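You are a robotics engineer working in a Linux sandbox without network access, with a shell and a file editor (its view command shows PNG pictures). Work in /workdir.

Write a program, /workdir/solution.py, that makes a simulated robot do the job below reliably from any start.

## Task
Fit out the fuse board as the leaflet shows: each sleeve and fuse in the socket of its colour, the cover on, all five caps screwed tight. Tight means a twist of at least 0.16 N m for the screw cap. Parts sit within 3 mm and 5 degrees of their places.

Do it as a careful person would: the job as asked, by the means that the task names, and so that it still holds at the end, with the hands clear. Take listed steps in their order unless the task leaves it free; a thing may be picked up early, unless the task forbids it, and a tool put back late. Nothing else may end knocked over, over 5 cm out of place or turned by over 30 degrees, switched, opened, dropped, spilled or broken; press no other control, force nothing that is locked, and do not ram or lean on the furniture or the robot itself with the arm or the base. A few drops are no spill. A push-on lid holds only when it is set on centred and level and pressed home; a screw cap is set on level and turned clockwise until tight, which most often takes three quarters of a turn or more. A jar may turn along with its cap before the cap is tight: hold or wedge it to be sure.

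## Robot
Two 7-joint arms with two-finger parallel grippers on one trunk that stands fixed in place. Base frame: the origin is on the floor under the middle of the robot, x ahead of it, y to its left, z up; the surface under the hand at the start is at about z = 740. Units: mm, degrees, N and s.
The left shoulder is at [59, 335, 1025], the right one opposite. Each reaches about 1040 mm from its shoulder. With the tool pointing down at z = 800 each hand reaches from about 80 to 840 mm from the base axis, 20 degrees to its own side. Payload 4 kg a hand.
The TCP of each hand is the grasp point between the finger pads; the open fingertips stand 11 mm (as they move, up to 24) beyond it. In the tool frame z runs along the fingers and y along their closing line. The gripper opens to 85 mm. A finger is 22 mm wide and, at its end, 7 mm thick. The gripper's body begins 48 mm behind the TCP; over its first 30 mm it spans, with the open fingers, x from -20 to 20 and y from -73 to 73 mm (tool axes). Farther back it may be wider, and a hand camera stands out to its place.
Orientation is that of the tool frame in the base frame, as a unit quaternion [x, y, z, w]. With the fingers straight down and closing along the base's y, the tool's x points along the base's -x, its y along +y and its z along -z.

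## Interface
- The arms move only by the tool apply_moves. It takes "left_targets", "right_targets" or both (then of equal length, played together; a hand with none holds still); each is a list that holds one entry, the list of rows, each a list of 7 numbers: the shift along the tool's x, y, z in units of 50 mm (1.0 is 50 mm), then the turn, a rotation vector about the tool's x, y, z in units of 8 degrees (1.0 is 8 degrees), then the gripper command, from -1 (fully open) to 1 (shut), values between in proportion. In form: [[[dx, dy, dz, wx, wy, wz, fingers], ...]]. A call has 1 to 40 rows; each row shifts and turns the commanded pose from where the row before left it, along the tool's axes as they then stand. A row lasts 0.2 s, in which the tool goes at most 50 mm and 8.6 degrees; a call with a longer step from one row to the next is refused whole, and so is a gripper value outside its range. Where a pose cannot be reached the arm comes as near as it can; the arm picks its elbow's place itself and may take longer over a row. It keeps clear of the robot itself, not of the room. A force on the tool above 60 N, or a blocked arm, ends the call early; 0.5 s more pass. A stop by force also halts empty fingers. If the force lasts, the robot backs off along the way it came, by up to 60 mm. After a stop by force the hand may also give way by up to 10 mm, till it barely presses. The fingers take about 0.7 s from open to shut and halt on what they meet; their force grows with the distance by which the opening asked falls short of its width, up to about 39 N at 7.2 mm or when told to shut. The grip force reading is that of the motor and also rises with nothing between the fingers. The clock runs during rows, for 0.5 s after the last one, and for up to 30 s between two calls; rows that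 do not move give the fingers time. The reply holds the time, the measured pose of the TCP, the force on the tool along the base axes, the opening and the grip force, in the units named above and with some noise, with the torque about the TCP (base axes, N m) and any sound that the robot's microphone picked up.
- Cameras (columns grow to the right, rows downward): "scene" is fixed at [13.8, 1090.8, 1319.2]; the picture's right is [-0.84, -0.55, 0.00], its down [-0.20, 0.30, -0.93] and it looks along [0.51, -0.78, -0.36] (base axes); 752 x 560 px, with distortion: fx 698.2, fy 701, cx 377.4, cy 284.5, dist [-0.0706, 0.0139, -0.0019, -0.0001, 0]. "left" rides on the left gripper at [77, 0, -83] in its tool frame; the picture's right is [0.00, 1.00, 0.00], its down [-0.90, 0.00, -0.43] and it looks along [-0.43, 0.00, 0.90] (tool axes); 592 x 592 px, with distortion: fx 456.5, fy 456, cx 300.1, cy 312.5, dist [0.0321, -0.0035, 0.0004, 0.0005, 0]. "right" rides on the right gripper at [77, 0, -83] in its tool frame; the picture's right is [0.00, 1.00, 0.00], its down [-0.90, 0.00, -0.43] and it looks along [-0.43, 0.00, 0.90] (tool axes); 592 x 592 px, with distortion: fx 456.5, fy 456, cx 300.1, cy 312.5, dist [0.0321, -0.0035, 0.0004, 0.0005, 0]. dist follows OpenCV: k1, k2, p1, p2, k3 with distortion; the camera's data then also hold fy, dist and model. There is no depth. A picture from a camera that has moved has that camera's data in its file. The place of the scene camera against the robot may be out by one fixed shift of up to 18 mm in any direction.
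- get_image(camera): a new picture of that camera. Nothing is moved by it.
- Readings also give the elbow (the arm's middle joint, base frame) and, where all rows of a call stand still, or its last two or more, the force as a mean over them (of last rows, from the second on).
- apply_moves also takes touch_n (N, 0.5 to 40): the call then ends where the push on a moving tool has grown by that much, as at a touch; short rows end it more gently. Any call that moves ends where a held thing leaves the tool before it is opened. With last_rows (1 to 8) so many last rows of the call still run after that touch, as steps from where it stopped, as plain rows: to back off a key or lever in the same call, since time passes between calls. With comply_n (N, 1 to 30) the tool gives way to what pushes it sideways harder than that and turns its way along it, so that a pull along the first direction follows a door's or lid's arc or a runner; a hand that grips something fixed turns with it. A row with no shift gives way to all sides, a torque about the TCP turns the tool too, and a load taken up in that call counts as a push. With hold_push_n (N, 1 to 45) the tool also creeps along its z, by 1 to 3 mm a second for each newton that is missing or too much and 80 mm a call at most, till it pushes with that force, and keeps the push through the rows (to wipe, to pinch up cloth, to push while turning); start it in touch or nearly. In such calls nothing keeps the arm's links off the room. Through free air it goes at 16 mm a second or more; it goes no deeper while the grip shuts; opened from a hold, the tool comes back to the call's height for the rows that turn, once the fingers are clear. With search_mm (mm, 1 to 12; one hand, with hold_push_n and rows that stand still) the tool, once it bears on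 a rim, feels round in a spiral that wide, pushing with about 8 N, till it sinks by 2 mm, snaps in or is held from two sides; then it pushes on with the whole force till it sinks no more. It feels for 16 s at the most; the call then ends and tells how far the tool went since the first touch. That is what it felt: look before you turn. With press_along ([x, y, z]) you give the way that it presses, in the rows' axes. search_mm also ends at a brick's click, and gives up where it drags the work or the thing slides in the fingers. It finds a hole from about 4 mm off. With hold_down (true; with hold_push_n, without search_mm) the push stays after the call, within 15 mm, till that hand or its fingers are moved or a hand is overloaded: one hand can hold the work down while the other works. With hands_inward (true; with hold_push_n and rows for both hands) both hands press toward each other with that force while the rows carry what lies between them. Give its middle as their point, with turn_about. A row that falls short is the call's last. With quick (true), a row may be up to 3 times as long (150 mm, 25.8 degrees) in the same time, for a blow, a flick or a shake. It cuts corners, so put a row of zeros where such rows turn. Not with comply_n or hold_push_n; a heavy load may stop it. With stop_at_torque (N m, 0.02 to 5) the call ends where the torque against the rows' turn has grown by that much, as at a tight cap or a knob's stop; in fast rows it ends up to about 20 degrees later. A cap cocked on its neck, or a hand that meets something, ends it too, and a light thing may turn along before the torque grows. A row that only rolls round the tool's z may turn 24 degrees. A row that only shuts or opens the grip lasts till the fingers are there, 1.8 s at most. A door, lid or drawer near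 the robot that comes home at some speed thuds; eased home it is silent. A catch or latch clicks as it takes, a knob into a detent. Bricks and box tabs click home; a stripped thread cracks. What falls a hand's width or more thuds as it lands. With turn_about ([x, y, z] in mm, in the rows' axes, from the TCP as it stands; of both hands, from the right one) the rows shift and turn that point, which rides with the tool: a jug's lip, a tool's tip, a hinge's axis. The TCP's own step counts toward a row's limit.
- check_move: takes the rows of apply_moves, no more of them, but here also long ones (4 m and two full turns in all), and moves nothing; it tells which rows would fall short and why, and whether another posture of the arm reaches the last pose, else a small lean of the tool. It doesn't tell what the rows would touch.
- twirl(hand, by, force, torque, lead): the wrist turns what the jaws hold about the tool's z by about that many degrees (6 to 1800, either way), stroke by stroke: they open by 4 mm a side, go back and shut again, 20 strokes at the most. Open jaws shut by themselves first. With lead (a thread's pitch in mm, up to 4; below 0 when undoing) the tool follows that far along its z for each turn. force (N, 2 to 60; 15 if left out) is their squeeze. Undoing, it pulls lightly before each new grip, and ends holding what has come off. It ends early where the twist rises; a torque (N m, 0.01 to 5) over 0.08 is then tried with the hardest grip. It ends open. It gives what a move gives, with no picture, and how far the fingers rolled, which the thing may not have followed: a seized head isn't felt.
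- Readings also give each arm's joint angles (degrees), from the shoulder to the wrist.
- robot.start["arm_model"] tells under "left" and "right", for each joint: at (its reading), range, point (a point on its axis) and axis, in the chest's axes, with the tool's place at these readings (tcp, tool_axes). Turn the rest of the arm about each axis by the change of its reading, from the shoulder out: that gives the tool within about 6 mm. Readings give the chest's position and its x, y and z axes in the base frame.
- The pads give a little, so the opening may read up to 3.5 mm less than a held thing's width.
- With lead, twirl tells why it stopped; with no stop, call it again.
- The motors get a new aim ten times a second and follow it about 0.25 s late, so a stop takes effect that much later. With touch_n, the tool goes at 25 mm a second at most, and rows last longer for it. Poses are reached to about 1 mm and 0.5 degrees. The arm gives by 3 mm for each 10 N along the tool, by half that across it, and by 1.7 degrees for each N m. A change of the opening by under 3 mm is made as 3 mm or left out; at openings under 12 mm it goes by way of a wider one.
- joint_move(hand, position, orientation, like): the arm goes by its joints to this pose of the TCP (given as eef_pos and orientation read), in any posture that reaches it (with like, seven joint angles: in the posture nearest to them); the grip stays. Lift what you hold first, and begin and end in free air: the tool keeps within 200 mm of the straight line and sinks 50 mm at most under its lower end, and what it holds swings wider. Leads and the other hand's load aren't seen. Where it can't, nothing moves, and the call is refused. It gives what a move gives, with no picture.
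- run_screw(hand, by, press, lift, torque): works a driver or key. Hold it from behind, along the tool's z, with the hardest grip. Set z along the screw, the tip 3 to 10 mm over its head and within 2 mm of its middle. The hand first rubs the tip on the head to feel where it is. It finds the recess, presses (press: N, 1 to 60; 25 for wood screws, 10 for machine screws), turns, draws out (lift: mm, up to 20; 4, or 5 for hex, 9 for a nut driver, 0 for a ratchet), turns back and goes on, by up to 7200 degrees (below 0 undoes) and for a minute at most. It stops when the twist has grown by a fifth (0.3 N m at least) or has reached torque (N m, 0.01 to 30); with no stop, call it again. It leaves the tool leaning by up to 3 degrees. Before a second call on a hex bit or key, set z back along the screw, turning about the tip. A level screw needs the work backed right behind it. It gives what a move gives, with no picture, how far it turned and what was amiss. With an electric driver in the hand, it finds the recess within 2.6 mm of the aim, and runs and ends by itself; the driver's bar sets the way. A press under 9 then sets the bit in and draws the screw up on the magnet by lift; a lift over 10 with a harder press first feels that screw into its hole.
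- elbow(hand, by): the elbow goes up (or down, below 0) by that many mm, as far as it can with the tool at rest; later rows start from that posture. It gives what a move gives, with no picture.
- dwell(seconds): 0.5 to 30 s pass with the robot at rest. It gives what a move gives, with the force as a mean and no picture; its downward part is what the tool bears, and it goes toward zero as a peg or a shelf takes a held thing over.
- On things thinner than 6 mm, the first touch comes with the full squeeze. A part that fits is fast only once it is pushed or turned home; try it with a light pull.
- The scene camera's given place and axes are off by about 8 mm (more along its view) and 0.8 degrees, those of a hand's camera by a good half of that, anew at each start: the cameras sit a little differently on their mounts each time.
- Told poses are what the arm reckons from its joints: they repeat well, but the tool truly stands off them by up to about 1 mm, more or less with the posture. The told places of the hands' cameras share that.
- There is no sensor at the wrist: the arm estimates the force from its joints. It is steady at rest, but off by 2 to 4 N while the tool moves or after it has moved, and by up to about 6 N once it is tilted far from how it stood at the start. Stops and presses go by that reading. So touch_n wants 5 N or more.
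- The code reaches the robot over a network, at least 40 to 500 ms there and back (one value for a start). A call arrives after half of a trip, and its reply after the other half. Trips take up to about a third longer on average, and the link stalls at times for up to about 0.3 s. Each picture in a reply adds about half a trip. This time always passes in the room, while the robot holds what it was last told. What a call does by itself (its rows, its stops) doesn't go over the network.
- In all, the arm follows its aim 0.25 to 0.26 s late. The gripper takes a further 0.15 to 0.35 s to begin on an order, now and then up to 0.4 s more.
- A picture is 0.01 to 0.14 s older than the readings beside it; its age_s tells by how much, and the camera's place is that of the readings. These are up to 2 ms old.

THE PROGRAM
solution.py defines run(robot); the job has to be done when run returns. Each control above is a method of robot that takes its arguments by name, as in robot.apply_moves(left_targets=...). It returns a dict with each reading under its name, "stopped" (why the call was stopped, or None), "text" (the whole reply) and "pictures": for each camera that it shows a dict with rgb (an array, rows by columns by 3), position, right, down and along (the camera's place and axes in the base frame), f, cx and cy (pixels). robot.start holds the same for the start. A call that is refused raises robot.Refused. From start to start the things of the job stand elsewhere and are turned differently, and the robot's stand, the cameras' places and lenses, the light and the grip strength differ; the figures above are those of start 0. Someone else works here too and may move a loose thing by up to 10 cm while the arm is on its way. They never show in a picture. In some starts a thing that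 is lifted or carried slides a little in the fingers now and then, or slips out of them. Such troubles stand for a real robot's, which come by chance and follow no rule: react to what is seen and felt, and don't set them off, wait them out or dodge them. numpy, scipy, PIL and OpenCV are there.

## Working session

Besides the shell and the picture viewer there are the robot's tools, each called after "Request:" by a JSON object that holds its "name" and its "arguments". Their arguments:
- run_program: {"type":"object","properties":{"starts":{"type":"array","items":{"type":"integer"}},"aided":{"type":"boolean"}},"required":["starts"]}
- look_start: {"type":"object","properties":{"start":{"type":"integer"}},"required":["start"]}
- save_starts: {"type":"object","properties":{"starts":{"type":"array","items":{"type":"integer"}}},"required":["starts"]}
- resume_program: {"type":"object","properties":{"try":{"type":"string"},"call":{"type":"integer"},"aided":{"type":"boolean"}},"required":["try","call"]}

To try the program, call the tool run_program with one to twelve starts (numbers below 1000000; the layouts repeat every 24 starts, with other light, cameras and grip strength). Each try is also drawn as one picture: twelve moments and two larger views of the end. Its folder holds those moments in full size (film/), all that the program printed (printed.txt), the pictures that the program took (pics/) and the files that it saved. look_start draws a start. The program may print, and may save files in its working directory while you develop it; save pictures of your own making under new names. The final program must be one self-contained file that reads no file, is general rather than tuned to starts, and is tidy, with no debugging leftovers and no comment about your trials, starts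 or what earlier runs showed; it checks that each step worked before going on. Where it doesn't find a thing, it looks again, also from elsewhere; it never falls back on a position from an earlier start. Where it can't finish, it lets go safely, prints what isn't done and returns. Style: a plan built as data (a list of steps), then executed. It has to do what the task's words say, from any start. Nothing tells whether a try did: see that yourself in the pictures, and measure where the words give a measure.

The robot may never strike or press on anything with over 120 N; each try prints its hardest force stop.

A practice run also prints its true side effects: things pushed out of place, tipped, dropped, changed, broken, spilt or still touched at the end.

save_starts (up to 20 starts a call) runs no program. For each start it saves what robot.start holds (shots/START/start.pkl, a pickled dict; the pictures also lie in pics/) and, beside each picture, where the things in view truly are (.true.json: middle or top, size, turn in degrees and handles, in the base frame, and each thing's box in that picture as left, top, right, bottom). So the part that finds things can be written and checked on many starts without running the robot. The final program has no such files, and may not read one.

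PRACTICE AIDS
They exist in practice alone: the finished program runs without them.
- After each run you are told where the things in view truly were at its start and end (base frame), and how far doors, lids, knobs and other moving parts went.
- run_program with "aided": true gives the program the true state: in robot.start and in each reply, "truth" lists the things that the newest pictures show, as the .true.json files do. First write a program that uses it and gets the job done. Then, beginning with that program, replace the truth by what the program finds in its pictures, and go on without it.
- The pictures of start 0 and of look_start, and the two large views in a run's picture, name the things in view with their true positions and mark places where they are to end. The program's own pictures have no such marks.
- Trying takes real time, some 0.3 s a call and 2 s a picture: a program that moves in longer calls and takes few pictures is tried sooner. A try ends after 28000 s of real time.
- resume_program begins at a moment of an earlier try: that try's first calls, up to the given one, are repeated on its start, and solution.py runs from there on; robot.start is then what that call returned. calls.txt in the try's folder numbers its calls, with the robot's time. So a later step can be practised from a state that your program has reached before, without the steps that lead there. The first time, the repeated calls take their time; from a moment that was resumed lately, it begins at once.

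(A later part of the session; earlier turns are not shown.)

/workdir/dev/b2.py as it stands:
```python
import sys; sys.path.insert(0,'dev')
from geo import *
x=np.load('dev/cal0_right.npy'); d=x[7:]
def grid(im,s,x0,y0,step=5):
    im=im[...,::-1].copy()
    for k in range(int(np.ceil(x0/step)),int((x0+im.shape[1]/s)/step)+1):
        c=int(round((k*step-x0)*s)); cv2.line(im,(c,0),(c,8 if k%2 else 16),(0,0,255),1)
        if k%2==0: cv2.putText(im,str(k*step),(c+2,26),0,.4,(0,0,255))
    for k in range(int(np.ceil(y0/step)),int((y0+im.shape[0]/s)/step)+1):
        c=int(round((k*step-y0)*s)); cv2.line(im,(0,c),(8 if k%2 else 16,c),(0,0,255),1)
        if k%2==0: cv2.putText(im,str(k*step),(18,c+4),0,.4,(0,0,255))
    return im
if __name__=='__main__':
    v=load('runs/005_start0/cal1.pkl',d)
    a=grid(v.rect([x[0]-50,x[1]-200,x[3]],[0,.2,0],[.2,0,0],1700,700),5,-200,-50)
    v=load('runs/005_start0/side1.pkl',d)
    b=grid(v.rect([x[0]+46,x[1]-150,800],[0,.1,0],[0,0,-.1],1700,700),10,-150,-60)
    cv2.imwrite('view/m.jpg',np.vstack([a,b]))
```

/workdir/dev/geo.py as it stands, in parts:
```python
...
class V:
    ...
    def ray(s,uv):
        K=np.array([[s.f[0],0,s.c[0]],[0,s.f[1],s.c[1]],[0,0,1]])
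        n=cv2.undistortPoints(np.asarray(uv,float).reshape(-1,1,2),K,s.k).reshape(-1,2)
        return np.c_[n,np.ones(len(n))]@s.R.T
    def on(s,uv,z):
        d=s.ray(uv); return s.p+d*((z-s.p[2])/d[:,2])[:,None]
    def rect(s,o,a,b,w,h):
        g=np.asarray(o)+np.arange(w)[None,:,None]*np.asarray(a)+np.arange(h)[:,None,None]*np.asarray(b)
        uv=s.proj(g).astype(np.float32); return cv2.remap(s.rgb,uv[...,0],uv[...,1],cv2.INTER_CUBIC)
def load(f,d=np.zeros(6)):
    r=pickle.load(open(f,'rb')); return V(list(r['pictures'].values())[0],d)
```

View /workdir/view/m.jpg

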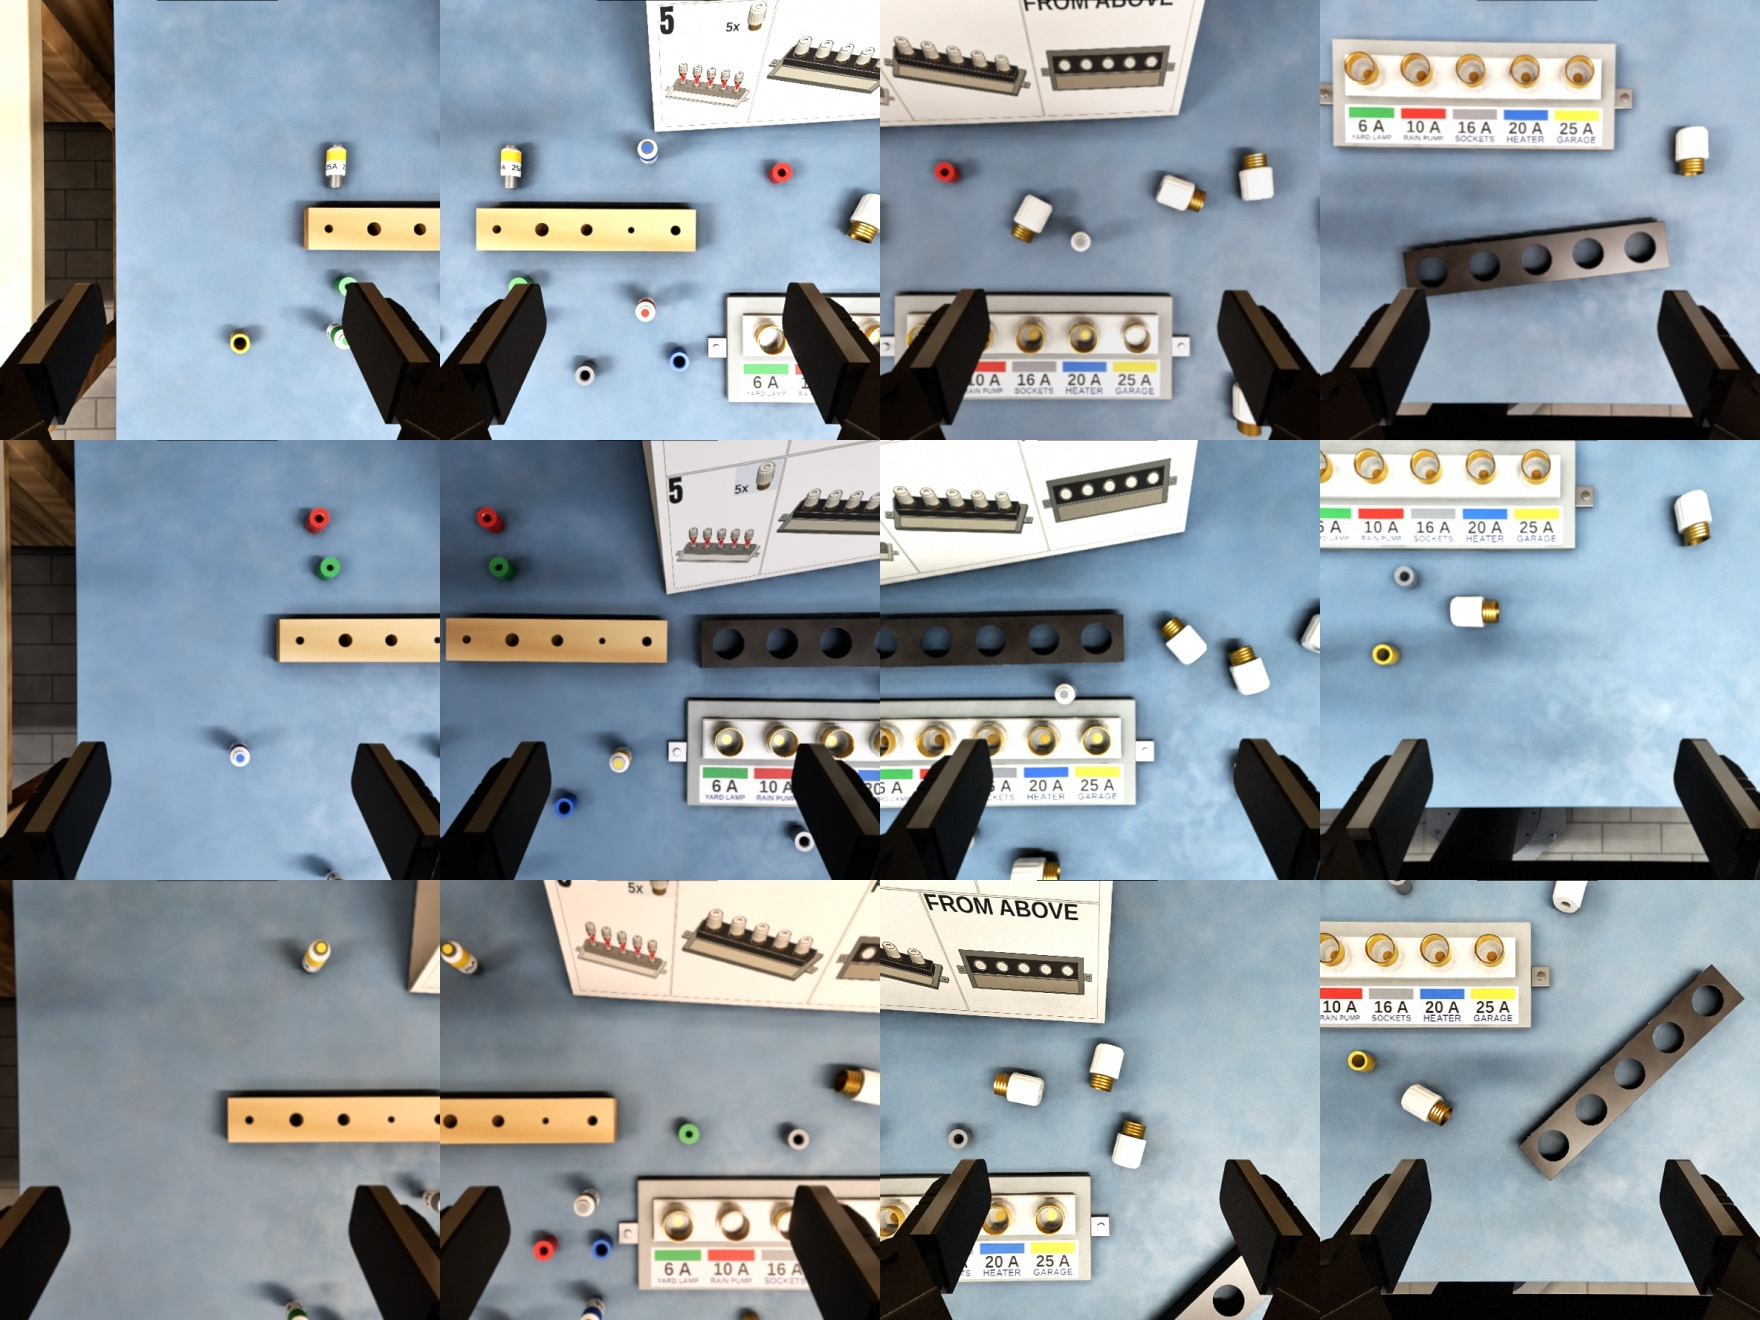

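```bash
cd /workdir; cat > dev/c1.py <<'E'
import sys,json; sys.path.insert(0,'dev')
from geo import *
from collections import defaultdict
def table(rgb):
    p=rgb[:380:4,::4].reshape(-1,3).astype(float)
    b=(p[:,2]-p[:,0])/(p[:,2]+10); ok=(b>.08)&(b<.6)&(p[:,2]>50)
    return np.median(p[ok],0)
S=defaultdict(list)
for s in range(24):
    st=pickle.load(open(f'shots/{s}/start.pkl','rb'))
    for h in ('left','right'):
        rgb=st['pictures'][h]['rgb']; t=table(rgb); S['table'].append(t)
        n=cv2.GaussianBlur(rgb.astype(np.float32),(0,0),1)/t*[.38,.48,.60]
        v=V(st['pictures'][h])
        for th in json.load(open(f'shots/{s}/pics/000_{h}.true.json'))['things']:
            l,u,r,b=th['box']
            if b>385 or l<3 or r>588 or u<3: continue
            roi=n[max(u-6,0):b+6,max(l-6,0):r+6].reshape(-1,3)
            if 'cap' in th['name']:
                w=roi[roi.min(1)>=np.percentile(roi.min(1),85)]; S['white'].append(np.median(w,0))
                k=roi[:,0]-roi[:,2]; S['brass'].append(np.median(roi[k>=np.percentile(k,92)],0))
            if 'sleeve' in th['name']:
                c=roi/(roi.max(1)[:,None]+.15); c-=c.mean(1)[:,None]; c0=np.array([.38,.48,.6])/.75; c0-=c0.mean(); k=np.linalg.norm(c-c0,axis=1)*(roi.max(1)>.25)
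                S[th['name'].split()[0]].append(np.median(roi[k>=np.percentile(k,85)],0))
T=np.array(S.pop('table')); print('table',T.min(0),T.max(0),np.percentile(T[:,0]/T[:,2],[0,50,100]),np.percentile(T[:,1]/T[:,2],[0,50,100]))
for k,a in S.items():
    a=np.array(a,np.float32); h=cv2.cvtColor(a[None],cv2.COLOR_RGB2HSV)[0]; 
    if k=='red': h[:,0]=(h[:,0]+180)%360-180
    print(k,len(a),'med',np.median(a,0),'hue',np.percentile(h[:,0],[0,10,50,90,100]).round(),'sat',np.percentile(h[:,1],[0,10,50,90,100]),'val',np.percentile(h[:,2],[0,10,50,90,100]))
E
python3 dev/c1.py
```

```text
Traceback (most recent call last):
  File "/workdir/dev/c1.py", line 16, in <module>
    l,u,r,b=th['box']
            ~~^^^^^^^
KeyError: 'box'
```

```bash
cd /workdir; sed -i "s/            l,u,r,b=th\['box'\]/            if 'box' not in th: continue\n            l,u,r,b=th['box']/" dev/c1.py; python3 dev/c1.py
```

```text
table [ 98. 112. 121.] [170. 197. 223.] [0.68 0.79 0.89] [0.84 0.91 0.98]
green 11 med [0.23 0.53 0.31] hue [127. 131. 134. 136. 140.] sat [0.51 0.52 0.58 0.61 0.61] val [0.45 0.46 0.53 0.56 0.56]
red 13 med [0.58 0.18 0.16] hue [-1.  2.  3.  3.  3.] sat [0.52 0.61 0.73 0.78 0.78] val [0.46 0.49 0.58 0.65 0.66]
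white 55 med [0.66 0.73 0.83] hue [203. 211. 215. 221. 234.] sat [0.06 0.13 0.18 0.26 0.29] val [0.72 0.74 0.83 0.88 0.98]
brass 55 med [0.44 0.37 0.15] hue [37. 41. 45. 49. 51.] sat [0.32 0.58 0.66 0.73 0.78] val [0.33 0.37 0.44 0.5  0.59]
grey 17 med [0.46 0.49 0.53] hue [215. 216. 219. 225. 227.] sat [0.09 0.1  0.14 0.16 0.19] val [0.38 0.45 0.53 0.56 0.59]
blue 14 med [0.16 0.29 0.59] hue [221. 221. 222. 223. 223.] sat [0.68 0.7  0.74 0.78 0.8 ] val [0.47 0.53 0.59 0.67 0.67]
yellow 16 med [0.51 0.47 0.18] hue [48. 50. 52. 59. 65.] sat [0.48 0.54 0.64 0.75 0.75] val [0.44 0.47 0.51 0.62 0.64]
```

```bash
cd /workdir; cat > dev/b7.py <<'E'
import sys; sys.path.insert(0,'dev')
from geo import *
from b2 import grid
d=np.array([-3.41,1.49,5.8,-0.09,-0.22,-0.66]); dl=np.array([-6.45,-0.68,2.89,.36,-.39,.18])
def tri(obs):
    A=np.zeros((3,3));b=np.zeros(3)
    for v,uv in obs:
        r=v.ray([uv])[0]; r/=np.linalg.norm(r); M=np.eye(3)-np.outer(r,r); A+=M;b+=M@v.p
    return np.linalg.solve(A,b)
L=lambda n:load(f'runs/005_start0/{n}.pkl',d)
f=lambda x,y:(591.3-x/1.5,591.3-y/1.5)
print('foot L',tri([(L('leaf2'),f(211,646)),(L('leaf4'),f(168,1385-888))]),L('leaf2').on([f(211,646)],741))
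print('foot R',tri([(L('leaf3'),f(1602-888,652)),(L('leaf5'),f(1646-888,1394-888))]),L('leaf3').on([f(1602-888,652)],741))
print('mid L',tri([(L('leaf2'),f(227,369)),(L('leaf4'),f(195,1066-888))]))
print('title',tri([(L('leaf2'),f(638,102)),(L('leaf3'),f(1160-888,93))]))
v=L('leaf2'); print('top L', v.p, v.ray([f(202,17)]))
v=load('runs/006_start0/g_front.pkl',d)
o=pickle.load(open('runs/007_start13/survey.pkl','rb'))
v=V(o[2]['pictures']['left']); print('rack',v.on([[9,240],[304,243],[304,298],[9,297]],758))
v=load('runs/004_start0/cover1.pkl',d)
a=grid(v.rect([759-45,-223-100,764],[0,1/8,0],[1/8,0,0],1600,700),8,-100,-45)
v=load('runs/005_start0/side4.pkl',d)
ax=np.array([0.47,0.883,0]); 
v=load('runs/004_start0/cap1.pkl',d); c=np.array([567,-400,757.]); n=np.cross(ax,c-v.p); n/=np.linalg.norm(n)
b=grid(v.rect(c-ax*33-n*29,ax/12,n/12,800,700),12,-33,-29)
v=load('runs/005_start0/side2.pkl',dl); c=np.array([618,286,740.]); n=np.cross([0,0,1],c-v.p); n/=np.linalg.norm(n)
e=grid(v.rect(c-n*33+[0,0,54],n/12,[0,0,-1/12],800,700),12,-33,-54); print(v.p-c)
cv2.imwrite('view/m.jpg',np.vstack([a,np.hstack([b,e])]))
E
python3 dev/b7.py
```

```text
foot L [899.01 179.59 743.72] [[901.11 180.6  741.  ]]
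foot R [ 895.11 -241.68  744.9 ] [[ 898.04 -243.65  741.  ]]
mid L [967.47 169.54 863.97]
title [1028.65  -25.29  973.99]
top L [ 678.25   66.33 1031.45] [[ 1.15  0.35 -0.08]]
rack [[782.43 403.56 758.  ]
 [781.91 154.9  758.  ]
 [734.84 154.66 758.  ]
 [734.37 403.69 758.  ]]
[-169.59   -4.95   52.77]
```

View /workdir/view/m.jpg

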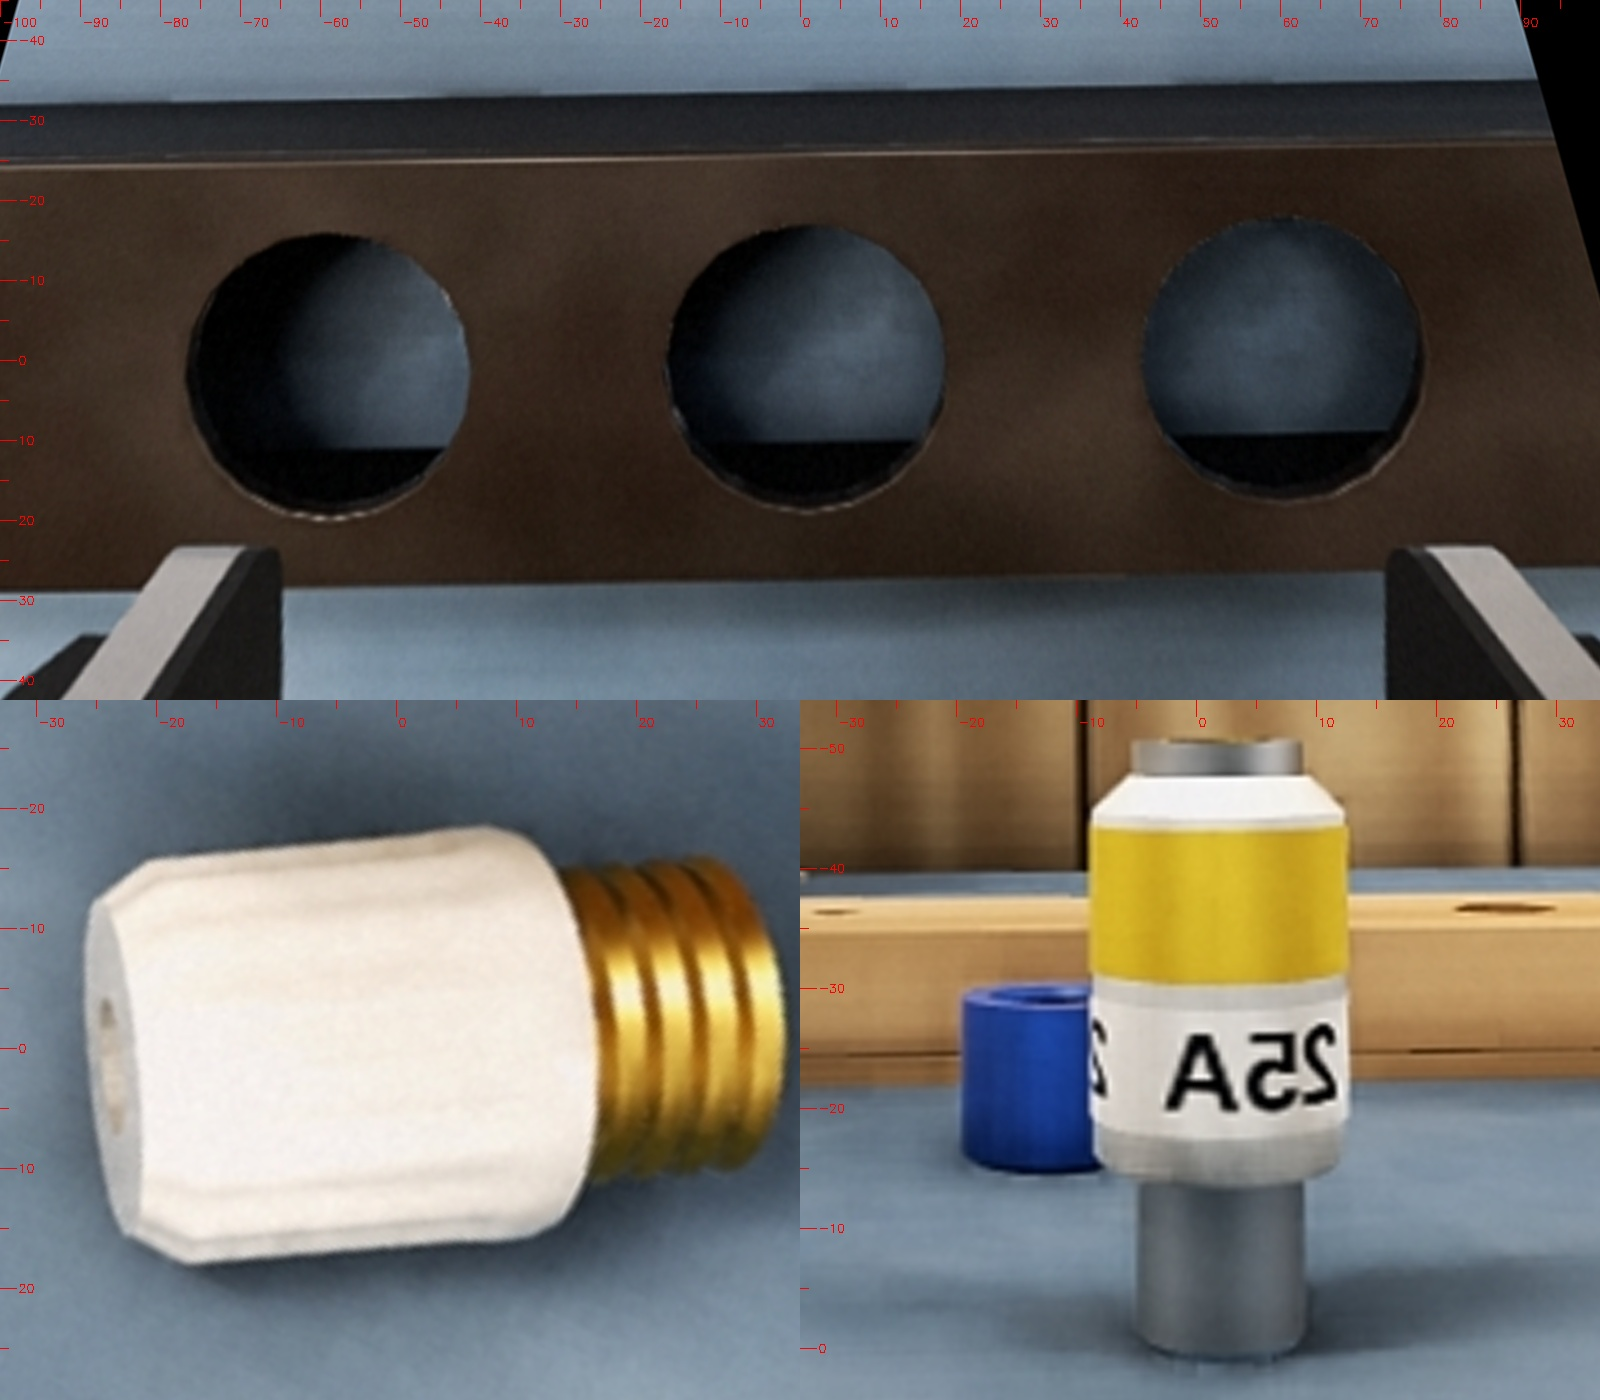

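```bash
cd /workdir && ls && cat dev/base0.py && cat dev/geo.py
```

```text
dev
pics
runs
shots
solution.py
start0
view
import numpy as np, cv2, pickle, time
from scipy.spatial.transform import Rotation as Rot
def rv(v): return Rot.from_rotvec(np.radians(v)).as_matrix()
DOWN=np.diag([-1.,1,-1])
def down(yaw=0,pitch=0): return rv([0,0,yaw])@DOWN@rv([0,pitch,0])
class Bot:
    def __init__(s,r):
        s.r=r; s.last=r.start; s.g={'left':-1,'right':-1}; s.n=0; s.log=[]
    def pose(s,h):
        return np.array(s.last[h+'_eef_pos']),Rot.from_quat(s.last[h+'_orientation']).as_matrix()
    def rows(s,h,p,R,step=40,ang=8,g=None):
        p0,R0=s.pose(h)
        if R is None:R=R0
        if g is not None:s.g[h]=g
        w=Rot.from_matrix(R0.T@R).as_rotvec(degrees=True)
        n=int(max(1,np.ceil(np.linalg.norm(np.array(p)-p0)/step),np.ceil(np.linalg.norm(w)/ang)))
        out=[]
        for i in range(n):
            Ri=R0@rv(w*i/n)
            out.append([*(Ri.T@(np.array(p)-p0)/n/50),*(w/n/8),s.g[h]])
        return [[float(x) for x in r] for r in out]
    def go(s,h,p,R=None,step=40,ang=8,g=None,**k):
        rows=s.rows(h,p,R,step,ang,g)
        for i in range(0,len(rows),40):
            t=time.time()
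            s.last=s.r.apply_moves(**{h+'_targets':[rows[i:i+40]]},**k)
            if s.last['stopped']: break
        q,Q=s.pose(h)
        print('go',h,np.round(p,1),'err',np.round(q-p,1),'ang',None if R is None else np.round(Rot.from_matrix(Q@R.T).as_rotvec(degrees=True),1),s.last['stopped'],'F',s.last[h+'_force'],'w',s.last[h+'_grip_width'],s.last[h+'_grip_force'],'t',s.last['time'],list(s.last.get('pictures',{})),round(time.time()-t,1))
    def snap(s,c,name):
        r=s.r.get_image(camera=c)
        pickle.dump(r,open(f'{name}.pkl','wb'))
        cv2.imwrite(f'{name}.png',r['pictures'][c]['rgb'][...,::-1])
        return r
import numpy as np, cv2, pickle
from scipy.spatial.transform import Rotation as Rot
from scipy.optimize import least_squares
np.set_printoptions(precision=2,suppress=True,linewidth=200)
def rv(v): return Rot.from_rotvec(np.radians(v)).as_matrix()
class V:
    def __init__(s,pic,d=np.zeros(6)):
        s.pic=pic; s.rgb=pic['rgb']; R=np.array([pic['right'],pic['down'],pic['along']]).T
        u,_,vt=np.linalg.svd(R); s.R0=u@vt; s.p0=np.array(pic['position'],float); s.set(d)
        s.f=np.array([pic['f'],pic['fy']]); s.c=np.array([pic['cx'],pic['cy']]); s.k=np.array(pic['dist'],float)
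    def set(s,d):
        s.R=s.R0@rv(d[3:]); s.p=s.p0+s.R0@d[:3]; return s
    def proj(s,P):
        q=(np.asarray(P)-s.p)@s.R; x=q[...,0]/q[...,2]; y=q[...,1]/q[...,2]; r=x*x+y*y; k=s.k
        m=1+k[0]*r+k[1]*r*r
        return np.stack([x*m+2*k[2]*x*y+k[3]*(r+2*x*x),y*m+k[2]*(r+2*y*y)+2*k[3]*x*y],-1)*s.f+s.c
    def ray(s,uv):
        K=np.array([[s.f[0],0,s.c[0]],[0,s.f[1],s.c[1]],[0,0,1]])
        n=cv2.undistortPoints(np.asarray(uv,float).reshape(-1,1,2),K,s.k).reshape(-1,2)
        return np.c_[n,np.ones(len(n))]@s.R.T
    def on(s,uv,z):
        d=s.ray(uv); return s.p+d*((z-s.p[2])/d[:,2])[:,None]
    def rect(s,o,a,b,w,h):
        g=np.asarray(o)+np.arange(w)[None,:,None]*np.asarray(a)+np.arange(h)[:,None,None]*np.asarray(b)
        uv=s.proj(g).astype(np.float32); return cv2.remap(s.rgb,uv[...,0],uv[...,1],cv2.INTER_CUBIC)
def load(f,d=np.zeros(6)):
    r=pickle.load(open(f,'rb')); return V(list(r['pictures'].values())[0],d)
```

```bash
cd /workdir && cat dev/b6.py && cat solution.py && ls runs runs/007_start2 runs/007_start2/pics | head -80
```

```text
import sys; sys.path.insert(0,'dev')
from geo import *
x0=np.load('dev/cal0_right.npy')
def samp(im,uv): return cv2.remap(im,uv[...,0].astype(np.float32),uv[...,1].astype(np.float32),cv2.INTER_LINEAR)
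a=np.radians(np.arange(0,360,30)); U=np.c_[np.cos(a),np.sin(a),0*a]
P=[];N=[];K=[]
for i in range(5):
    cy=(i-2)*60
    for t in np.linspace(-.4,.4,9):
        for s in (-1,1): P.append([-40.75+s*6.2,cy+t*52.8,0]);N.append([s,0,0]);K.append(0)
    for t in np.linspace(-.3,.3,4):
        for s in (-1,1): P.append([-40.75+t*12.4,cy+s*26.4,0]);N.append([0,s,0]);K.append(0)
    for u in U: P.append([0,cy,25.72]+u*16.04);N.append(u);K.append(1)
    for u in U: P.append([0,cy,15.72]+u*16.04);N.append(u);K.append(2)
P0,N0,K=map(np.array,(P,N,K))
def model(x):
    R=rv([0,0,x[2]]); return P0@R.T+[x[0],x[1],x[3]],N0@R.T
M=np.array([[0,1,0],[-.9026,0,-.4305],[-.4305,0,.9026]]).T
for h,ids in (('right',range(9)),('left',[2,3,5,7,8])):
  for mode in ('cam','tcp'):
    vs=[]
    for i in ids:
        r=pickle.load(open(f'runs/006_start0/c_{h}{i}.pkl','rb')); v=V(r['pictures'][h]); Rt=v.R0@M.T
        q=np.array(r['read'][h+'_eef_pos'])+Rt@[77,0,-83]
        if mode=='tcp': print('   cam-tcp',v.p0-q); v.p0=q
        vs.append(v)
    x=np.r_[x0[0]+40.75,x0[1],0,x0[3],x0[7:] if h=='right' else [-6,-3,0,0,0,0]]
    for rng in (14,12,10,8,5,3,2,2):
        obs=[]; P,N=model(x)
        for v in vs:
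            v.set(x[4:]); uv=v.proj(P); T=np.cross(N,[0,0,1]); t=v.proj(P+T*.1)-uv; n=np.c_[t[:,1],-t[:,0]]; n/=np.linalg.norm(n,axis=1)[:,None]
            n*=np.sign(((v.proj(P+N*.1)-uv)*n).sum(1))[:,None]
            ss=np.arange(-rng-1,rng+1.01,.25); c=samp(v.rgb.astype(np.float32),uv[:,None]+ss[None,:,None]*n[:,None]); pr=np.where((K==0)[:,None],c.min(2),c[...,2]-.75*c[...,0])
            g=pr[:,8:]-pr[:,:-8]; j=g.argmax(1); ok=(g.max(1)>25)&(uv>8).all(1)&(uv<584).all(1)&(j>0)&(j<g.shape[1]-1)&((uv[:,1]<385)|(abs(uv[:,0]-315)<160))
            f=((P-v.p)*N).sum(1)/np.linalg.norm(P-v.p,axis=1); ok&=(K==0)|((K==1)&(f>.03))|((K==2)&(f<-.03))
            w=np.clip(g-.5*g.max(1)[:,None],0,None)*(abs(np.arange(g.shape[1])-j[:,None])<8); off=(w*ss[4:-4]).sum(1)/(w.sum(1)+1e-6)
            obs.append((ok,uv+off[:,None]*n,n))
        def res(x):
            P,N=model(x); return [((v.set(x[4:]).proj(P)-q)*n).sum(1)[ok] for v,(ok,q,n) in zip(vs,obs)]
        x=least_squares(lambda x:np.concatenate(res(x)),x,loss='cauchy',f_scale=rng/4).x
    print(h,mode,x,[(len(r),round(float(np.median(abs(r))),2)) for r in res(x)])
    # per-view board pose
    for v,(ok,q,n) in zip(vs,obs):
        v.set(x[4:]); y=least_squares(lambda y:((v.proj(model(y)[0])-q)*n).sum(1)[ok],x[:4],loss='cauchy',f_scale=.5); print('      ',y.x-x[:4],round(np.median(abs(y.fun)),2))
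import numpy as np, cv2, pickle, time
from scipy.spatial.transform import Rotation as Rot
def rv(v): return Rot.from_rotvec(np.radians(v)).as_matrix()
DOWN=np.diag([-1.,1,-1])
def down(yaw=0,pitch=0): return rv([0,0,yaw])@DOWN@rv([0,pitch,0])
class Bot:
    def __init__(s,r):
        s.r=r; s.last=r.start; s.g={'left':-1,'right':-1}; s.n=0; s.log=[]
    def pose(s,h):
        return np.array(s.last[h+'_eef_pos']),Rot.from_quat(s.last[h+'_orientation']).as_matrix()
    def rows(s,h,p,R,step=40,ang=8,g=None):
        p0,R0=s.pose(h)
        if R is None:R=R0
        if g is not None:s.g[h]=g
        w=Rot.from_matrix(R0.T@R).as_rotvec(degrees=True)
        n=int(max(1,np.ceil(np.linalg.norm(np.array(p)-p0)/step),np.ceil(np.linalg.norm(w)/ang)))
        out=[]
        for i in range(n):
            Ri=R0@rv(w*i/n)
            out.append([*(Ri.T@(np.array(p)-p0)/n/50),*(w/n/8),s.g[h]])
        return [[float(x) for x in r] for r in out]
    def go(s,h,p,R=None,step=40,ang=8,g=None,**k):
        rows=s.rows(h,p,R,step,ang,g)
        for i in range(0,len(rows),40):
            t=time.time()
            s.last=s.r.apply_moves(**{h+'_targets':[rows[i:i+40]]},**k)
            if s.last['stopped']: break
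        q,Q=s.pose(h)
        print('go',h,np.round(p,1),'err',np.round(q-p,1),'ang',None if R is None else np.round(Rot.from_matrix(Q@R.T).as_rotvec(degrees=True),1),s.last['stopped'],'F',s.last[h+'_force'],'w',s.last[h+'_grip_width'],s.last[h+'_grip_force'],'t',s.last['time'],list(s.last.get('pictures',{})),round(time.time()-t,1))
    def snap(s,c,name):
        r=s.r.get_image(camera=c)
        pickle.dump(r,open(f'{name}.pkl','wb'))
        cv2.imwrite(f'{name}.png',r['pictures'][c]['rgb'][...,::-1])
        return r
def run(robot):
    b=Bot(robot)
    def P(yaw,tilt=0): return down(180+yaw,tilt)
    def jm(h,p,R,like):
        b.last=robot.joint_move(hand=h,position=list(map(float,p)),orientation=Rot.from_matrix(R).as_quat().tolist(),like=like)
    out=[]
    def go(h,p,R):
        rows=b.rows(h,p,R)+[[0,0,0,0,0,0,-1]]*2
        b.last=robot.apply_moves(**{h+'_targets':[rows]})
        r=robot.get_image(camera=h); r['read']={k:v for k,v in b.last.items() if k not in('pictures','truth')}; r['hand']=h; out.append(r)
        e=np.array(b.last[h+'_eef_pos'])-p
        if np.abs(e).max()>2: print('short',h,p,e)
    jm('left',[350,500,1040],P(0,25),[0,20,0,100,0,40,0])
    jm('right',[350,-500,1040],P(0,25),[0,20,0,100,0,40,0])
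    for h,s in (('left',1),('right',-1)):
        for x,y in ((390,470),(690,470),(690,160),(390,160)):
            go(h,[x,y*s,1040],P(0,25))
        b.go(h,[350,500*s,1040],P(0,25))
    pickle.dump(out,open('survey.pkl','wb'))
runs:
002_start1
004_start0
005_start0
006_start0
007_start13
007_start17
007_start2
007_start21
007_start5
007_start7

runs/007_start2:
calls.txt
film
film.png
pics
printed.txt
solution.py
survey.pkl

runs/007_start2/pics:
000_left.json
000_left.png
000_right.json
000_right.png
000_scene.json
000_scene.png
006_left.json
006_left.png
008_left.json
008_left.png
011_left.json
011_left.png
013_left.json
013_left.png
017_right.json
017_right.png
019_right.json
019_right.png
022_right.json
022_right.png
024_right.json
024_right.png
```

View /workdir/start0/pics/000_scene.png

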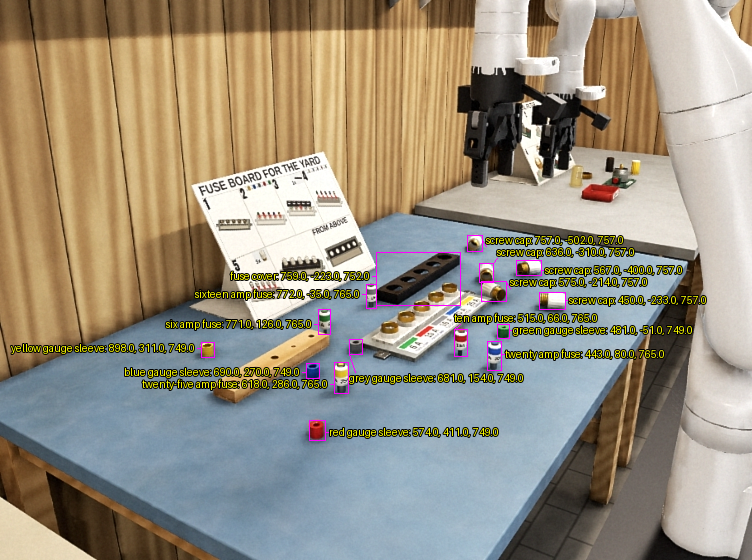

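```bash
cd /workdir && ls view runs/005_start0/*.png runs/004_start0/*.png; python3 - <<'E'
import json,glob
for s in range(24):
    T={}
    for f in glob.glob(f'shots/{s}/pics/000_*.true.json'):
        d=json.load(open(f))
        if s==0 and 'scene' in f: print(json.dumps(d)[:900])
E
```

```text
runs/004_start0/board1.png
runs/004_start0/board2.png
runs/004_start0/board3.png
runs/004_start0/board4.png
runs/004_start0/cap1.png
runs/004_start0/cap2.png
runs/004_start0/cover1.png
runs/004_start0/film.png
runs/004_start0/fuse1.png
runs/004_start0/fuse2.png
runs/004_start0/leaf1.png
runs/004_start0/leaf2.png
runs/004_start0/leaf3.png
runs/004_start0/sleeve1.png
runs/005_start0/cal0.png
runs/005_start0/cal1.png
runs/005_start0/cal2.png
runs/005_start0/cal3.png
runs/005_start0/cal4.png
runs/005_start0/cal5.png
runs/005_start0/cal6.png
runs/005_start0/cal7.png
runs/005_start0/cal8.png
runs/005_start0/cal9.png
runs/005_start0/film.png
runs/005_start0/fing-0.5.png
runs/005_start0/fing-1.png
runs/005_start0/fing0.3.png
runs/005_start0/fing0.5.png
runs/005_start0/fing0.7.png
runs/005_start0/fing0.png
runs/005_start0/fing1.png
runs/005_start0/leaf1.png
runs/005_start0/leaf2.png
runs/005_start0/leaf3.png
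runs/005_start0/leaf4.png
runs/005_start0/leaf5.png
runs/005_start0/side1.png
runs/005_start0/side2.png
runs/005_start0/side3.png
runs/005_start0/side4.png

view:
m.jpg
m2.jpg
sheet0.jpg
sheet1.jpg
{"time_s": 0.0, "things": [{"name": "fuse cover", "centre": [759.0, -223.0, 752.0], "size": [302.0, 54.0, 24.0], "yaw": -89.0, "tilt": 0, "foot_top_z": [740.0, 764.0], "box": [376, 252, 460, 305]}, {"name": "green gauge sleeve", "centre": [481.0, -51.0, 749.0], "size": [22.0, 21.0, 19.0], "yaw": 137.0, "tilt": 0, "foot_top_z": [740.0, 759.0], "box": [497, 324, 509, 338]}, {"name": "six amp fuse", "centre": [771.0, 126.0, 765.0], "size": [21.0, 21.0, 50.0], "yaw": 173.0, "tilt": 0, "foot_top_z": [740.0, 790.0], "box": [318, 309, 330, 334]}, {"name": "red gauge sleeve", "centre": [574.0, 411.0, 749.0], "size": [22.0, 21.0, 19.0], "yaw": -102.0, "tilt": 0, "foot_top_z": [740.0, 759.0], "box": [309, 420, 325, 440]}, {"name": "ten amp fuse", "centre": [515.0, 66.0, 765.0], "size": [21.0, 21.0, 50.0], "yaw": -32.0, "tilt": 0, "foot_top_z": [740.0, 790.0], "box": [454, 329, 467, 356]}, {"name":
```

```bash
cd /workdir && cat dev/mont.py && python3 dev/mont.py view/m.jpg 3 592 runs/005_start0/leaf{1,2,3}.png runs/004_start0/{board1,cap1,fuse1}.png
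```

```text
import sys,cv2,numpy as np
out=sys.argv[1]; cols=int(sys.argv[2]); sz=int(sys.argv[3]); fs=sys.argv[4:]
ims=[]
for f in fs:
    im=cv2.imread(f); h,w=im.shape[:2]; s=sz/max(h,w)
    im=cv2.resize(im,None,fx=s,fy=s,interpolation=cv2.INTER_AREA if s<1 else cv2.INTER_CUBIC)
    c=np.zeros((sz,sz,3),np.uint8); c[:im.shape[0],:im.shape[1]]=im[:sz,:sz]
    cv2.putText(c,f.split('/')[-1][:-4],(3,14),0,.5,(0,0,255),1); ims.append(c)
while len(ims)%cols: ims.append(ims[0]*0)
cv2.imwrite(out,np.vstack([np.hstack(ims[i:i+cols]) for i in range(0,len(ims),cols)]),[1,90])
```

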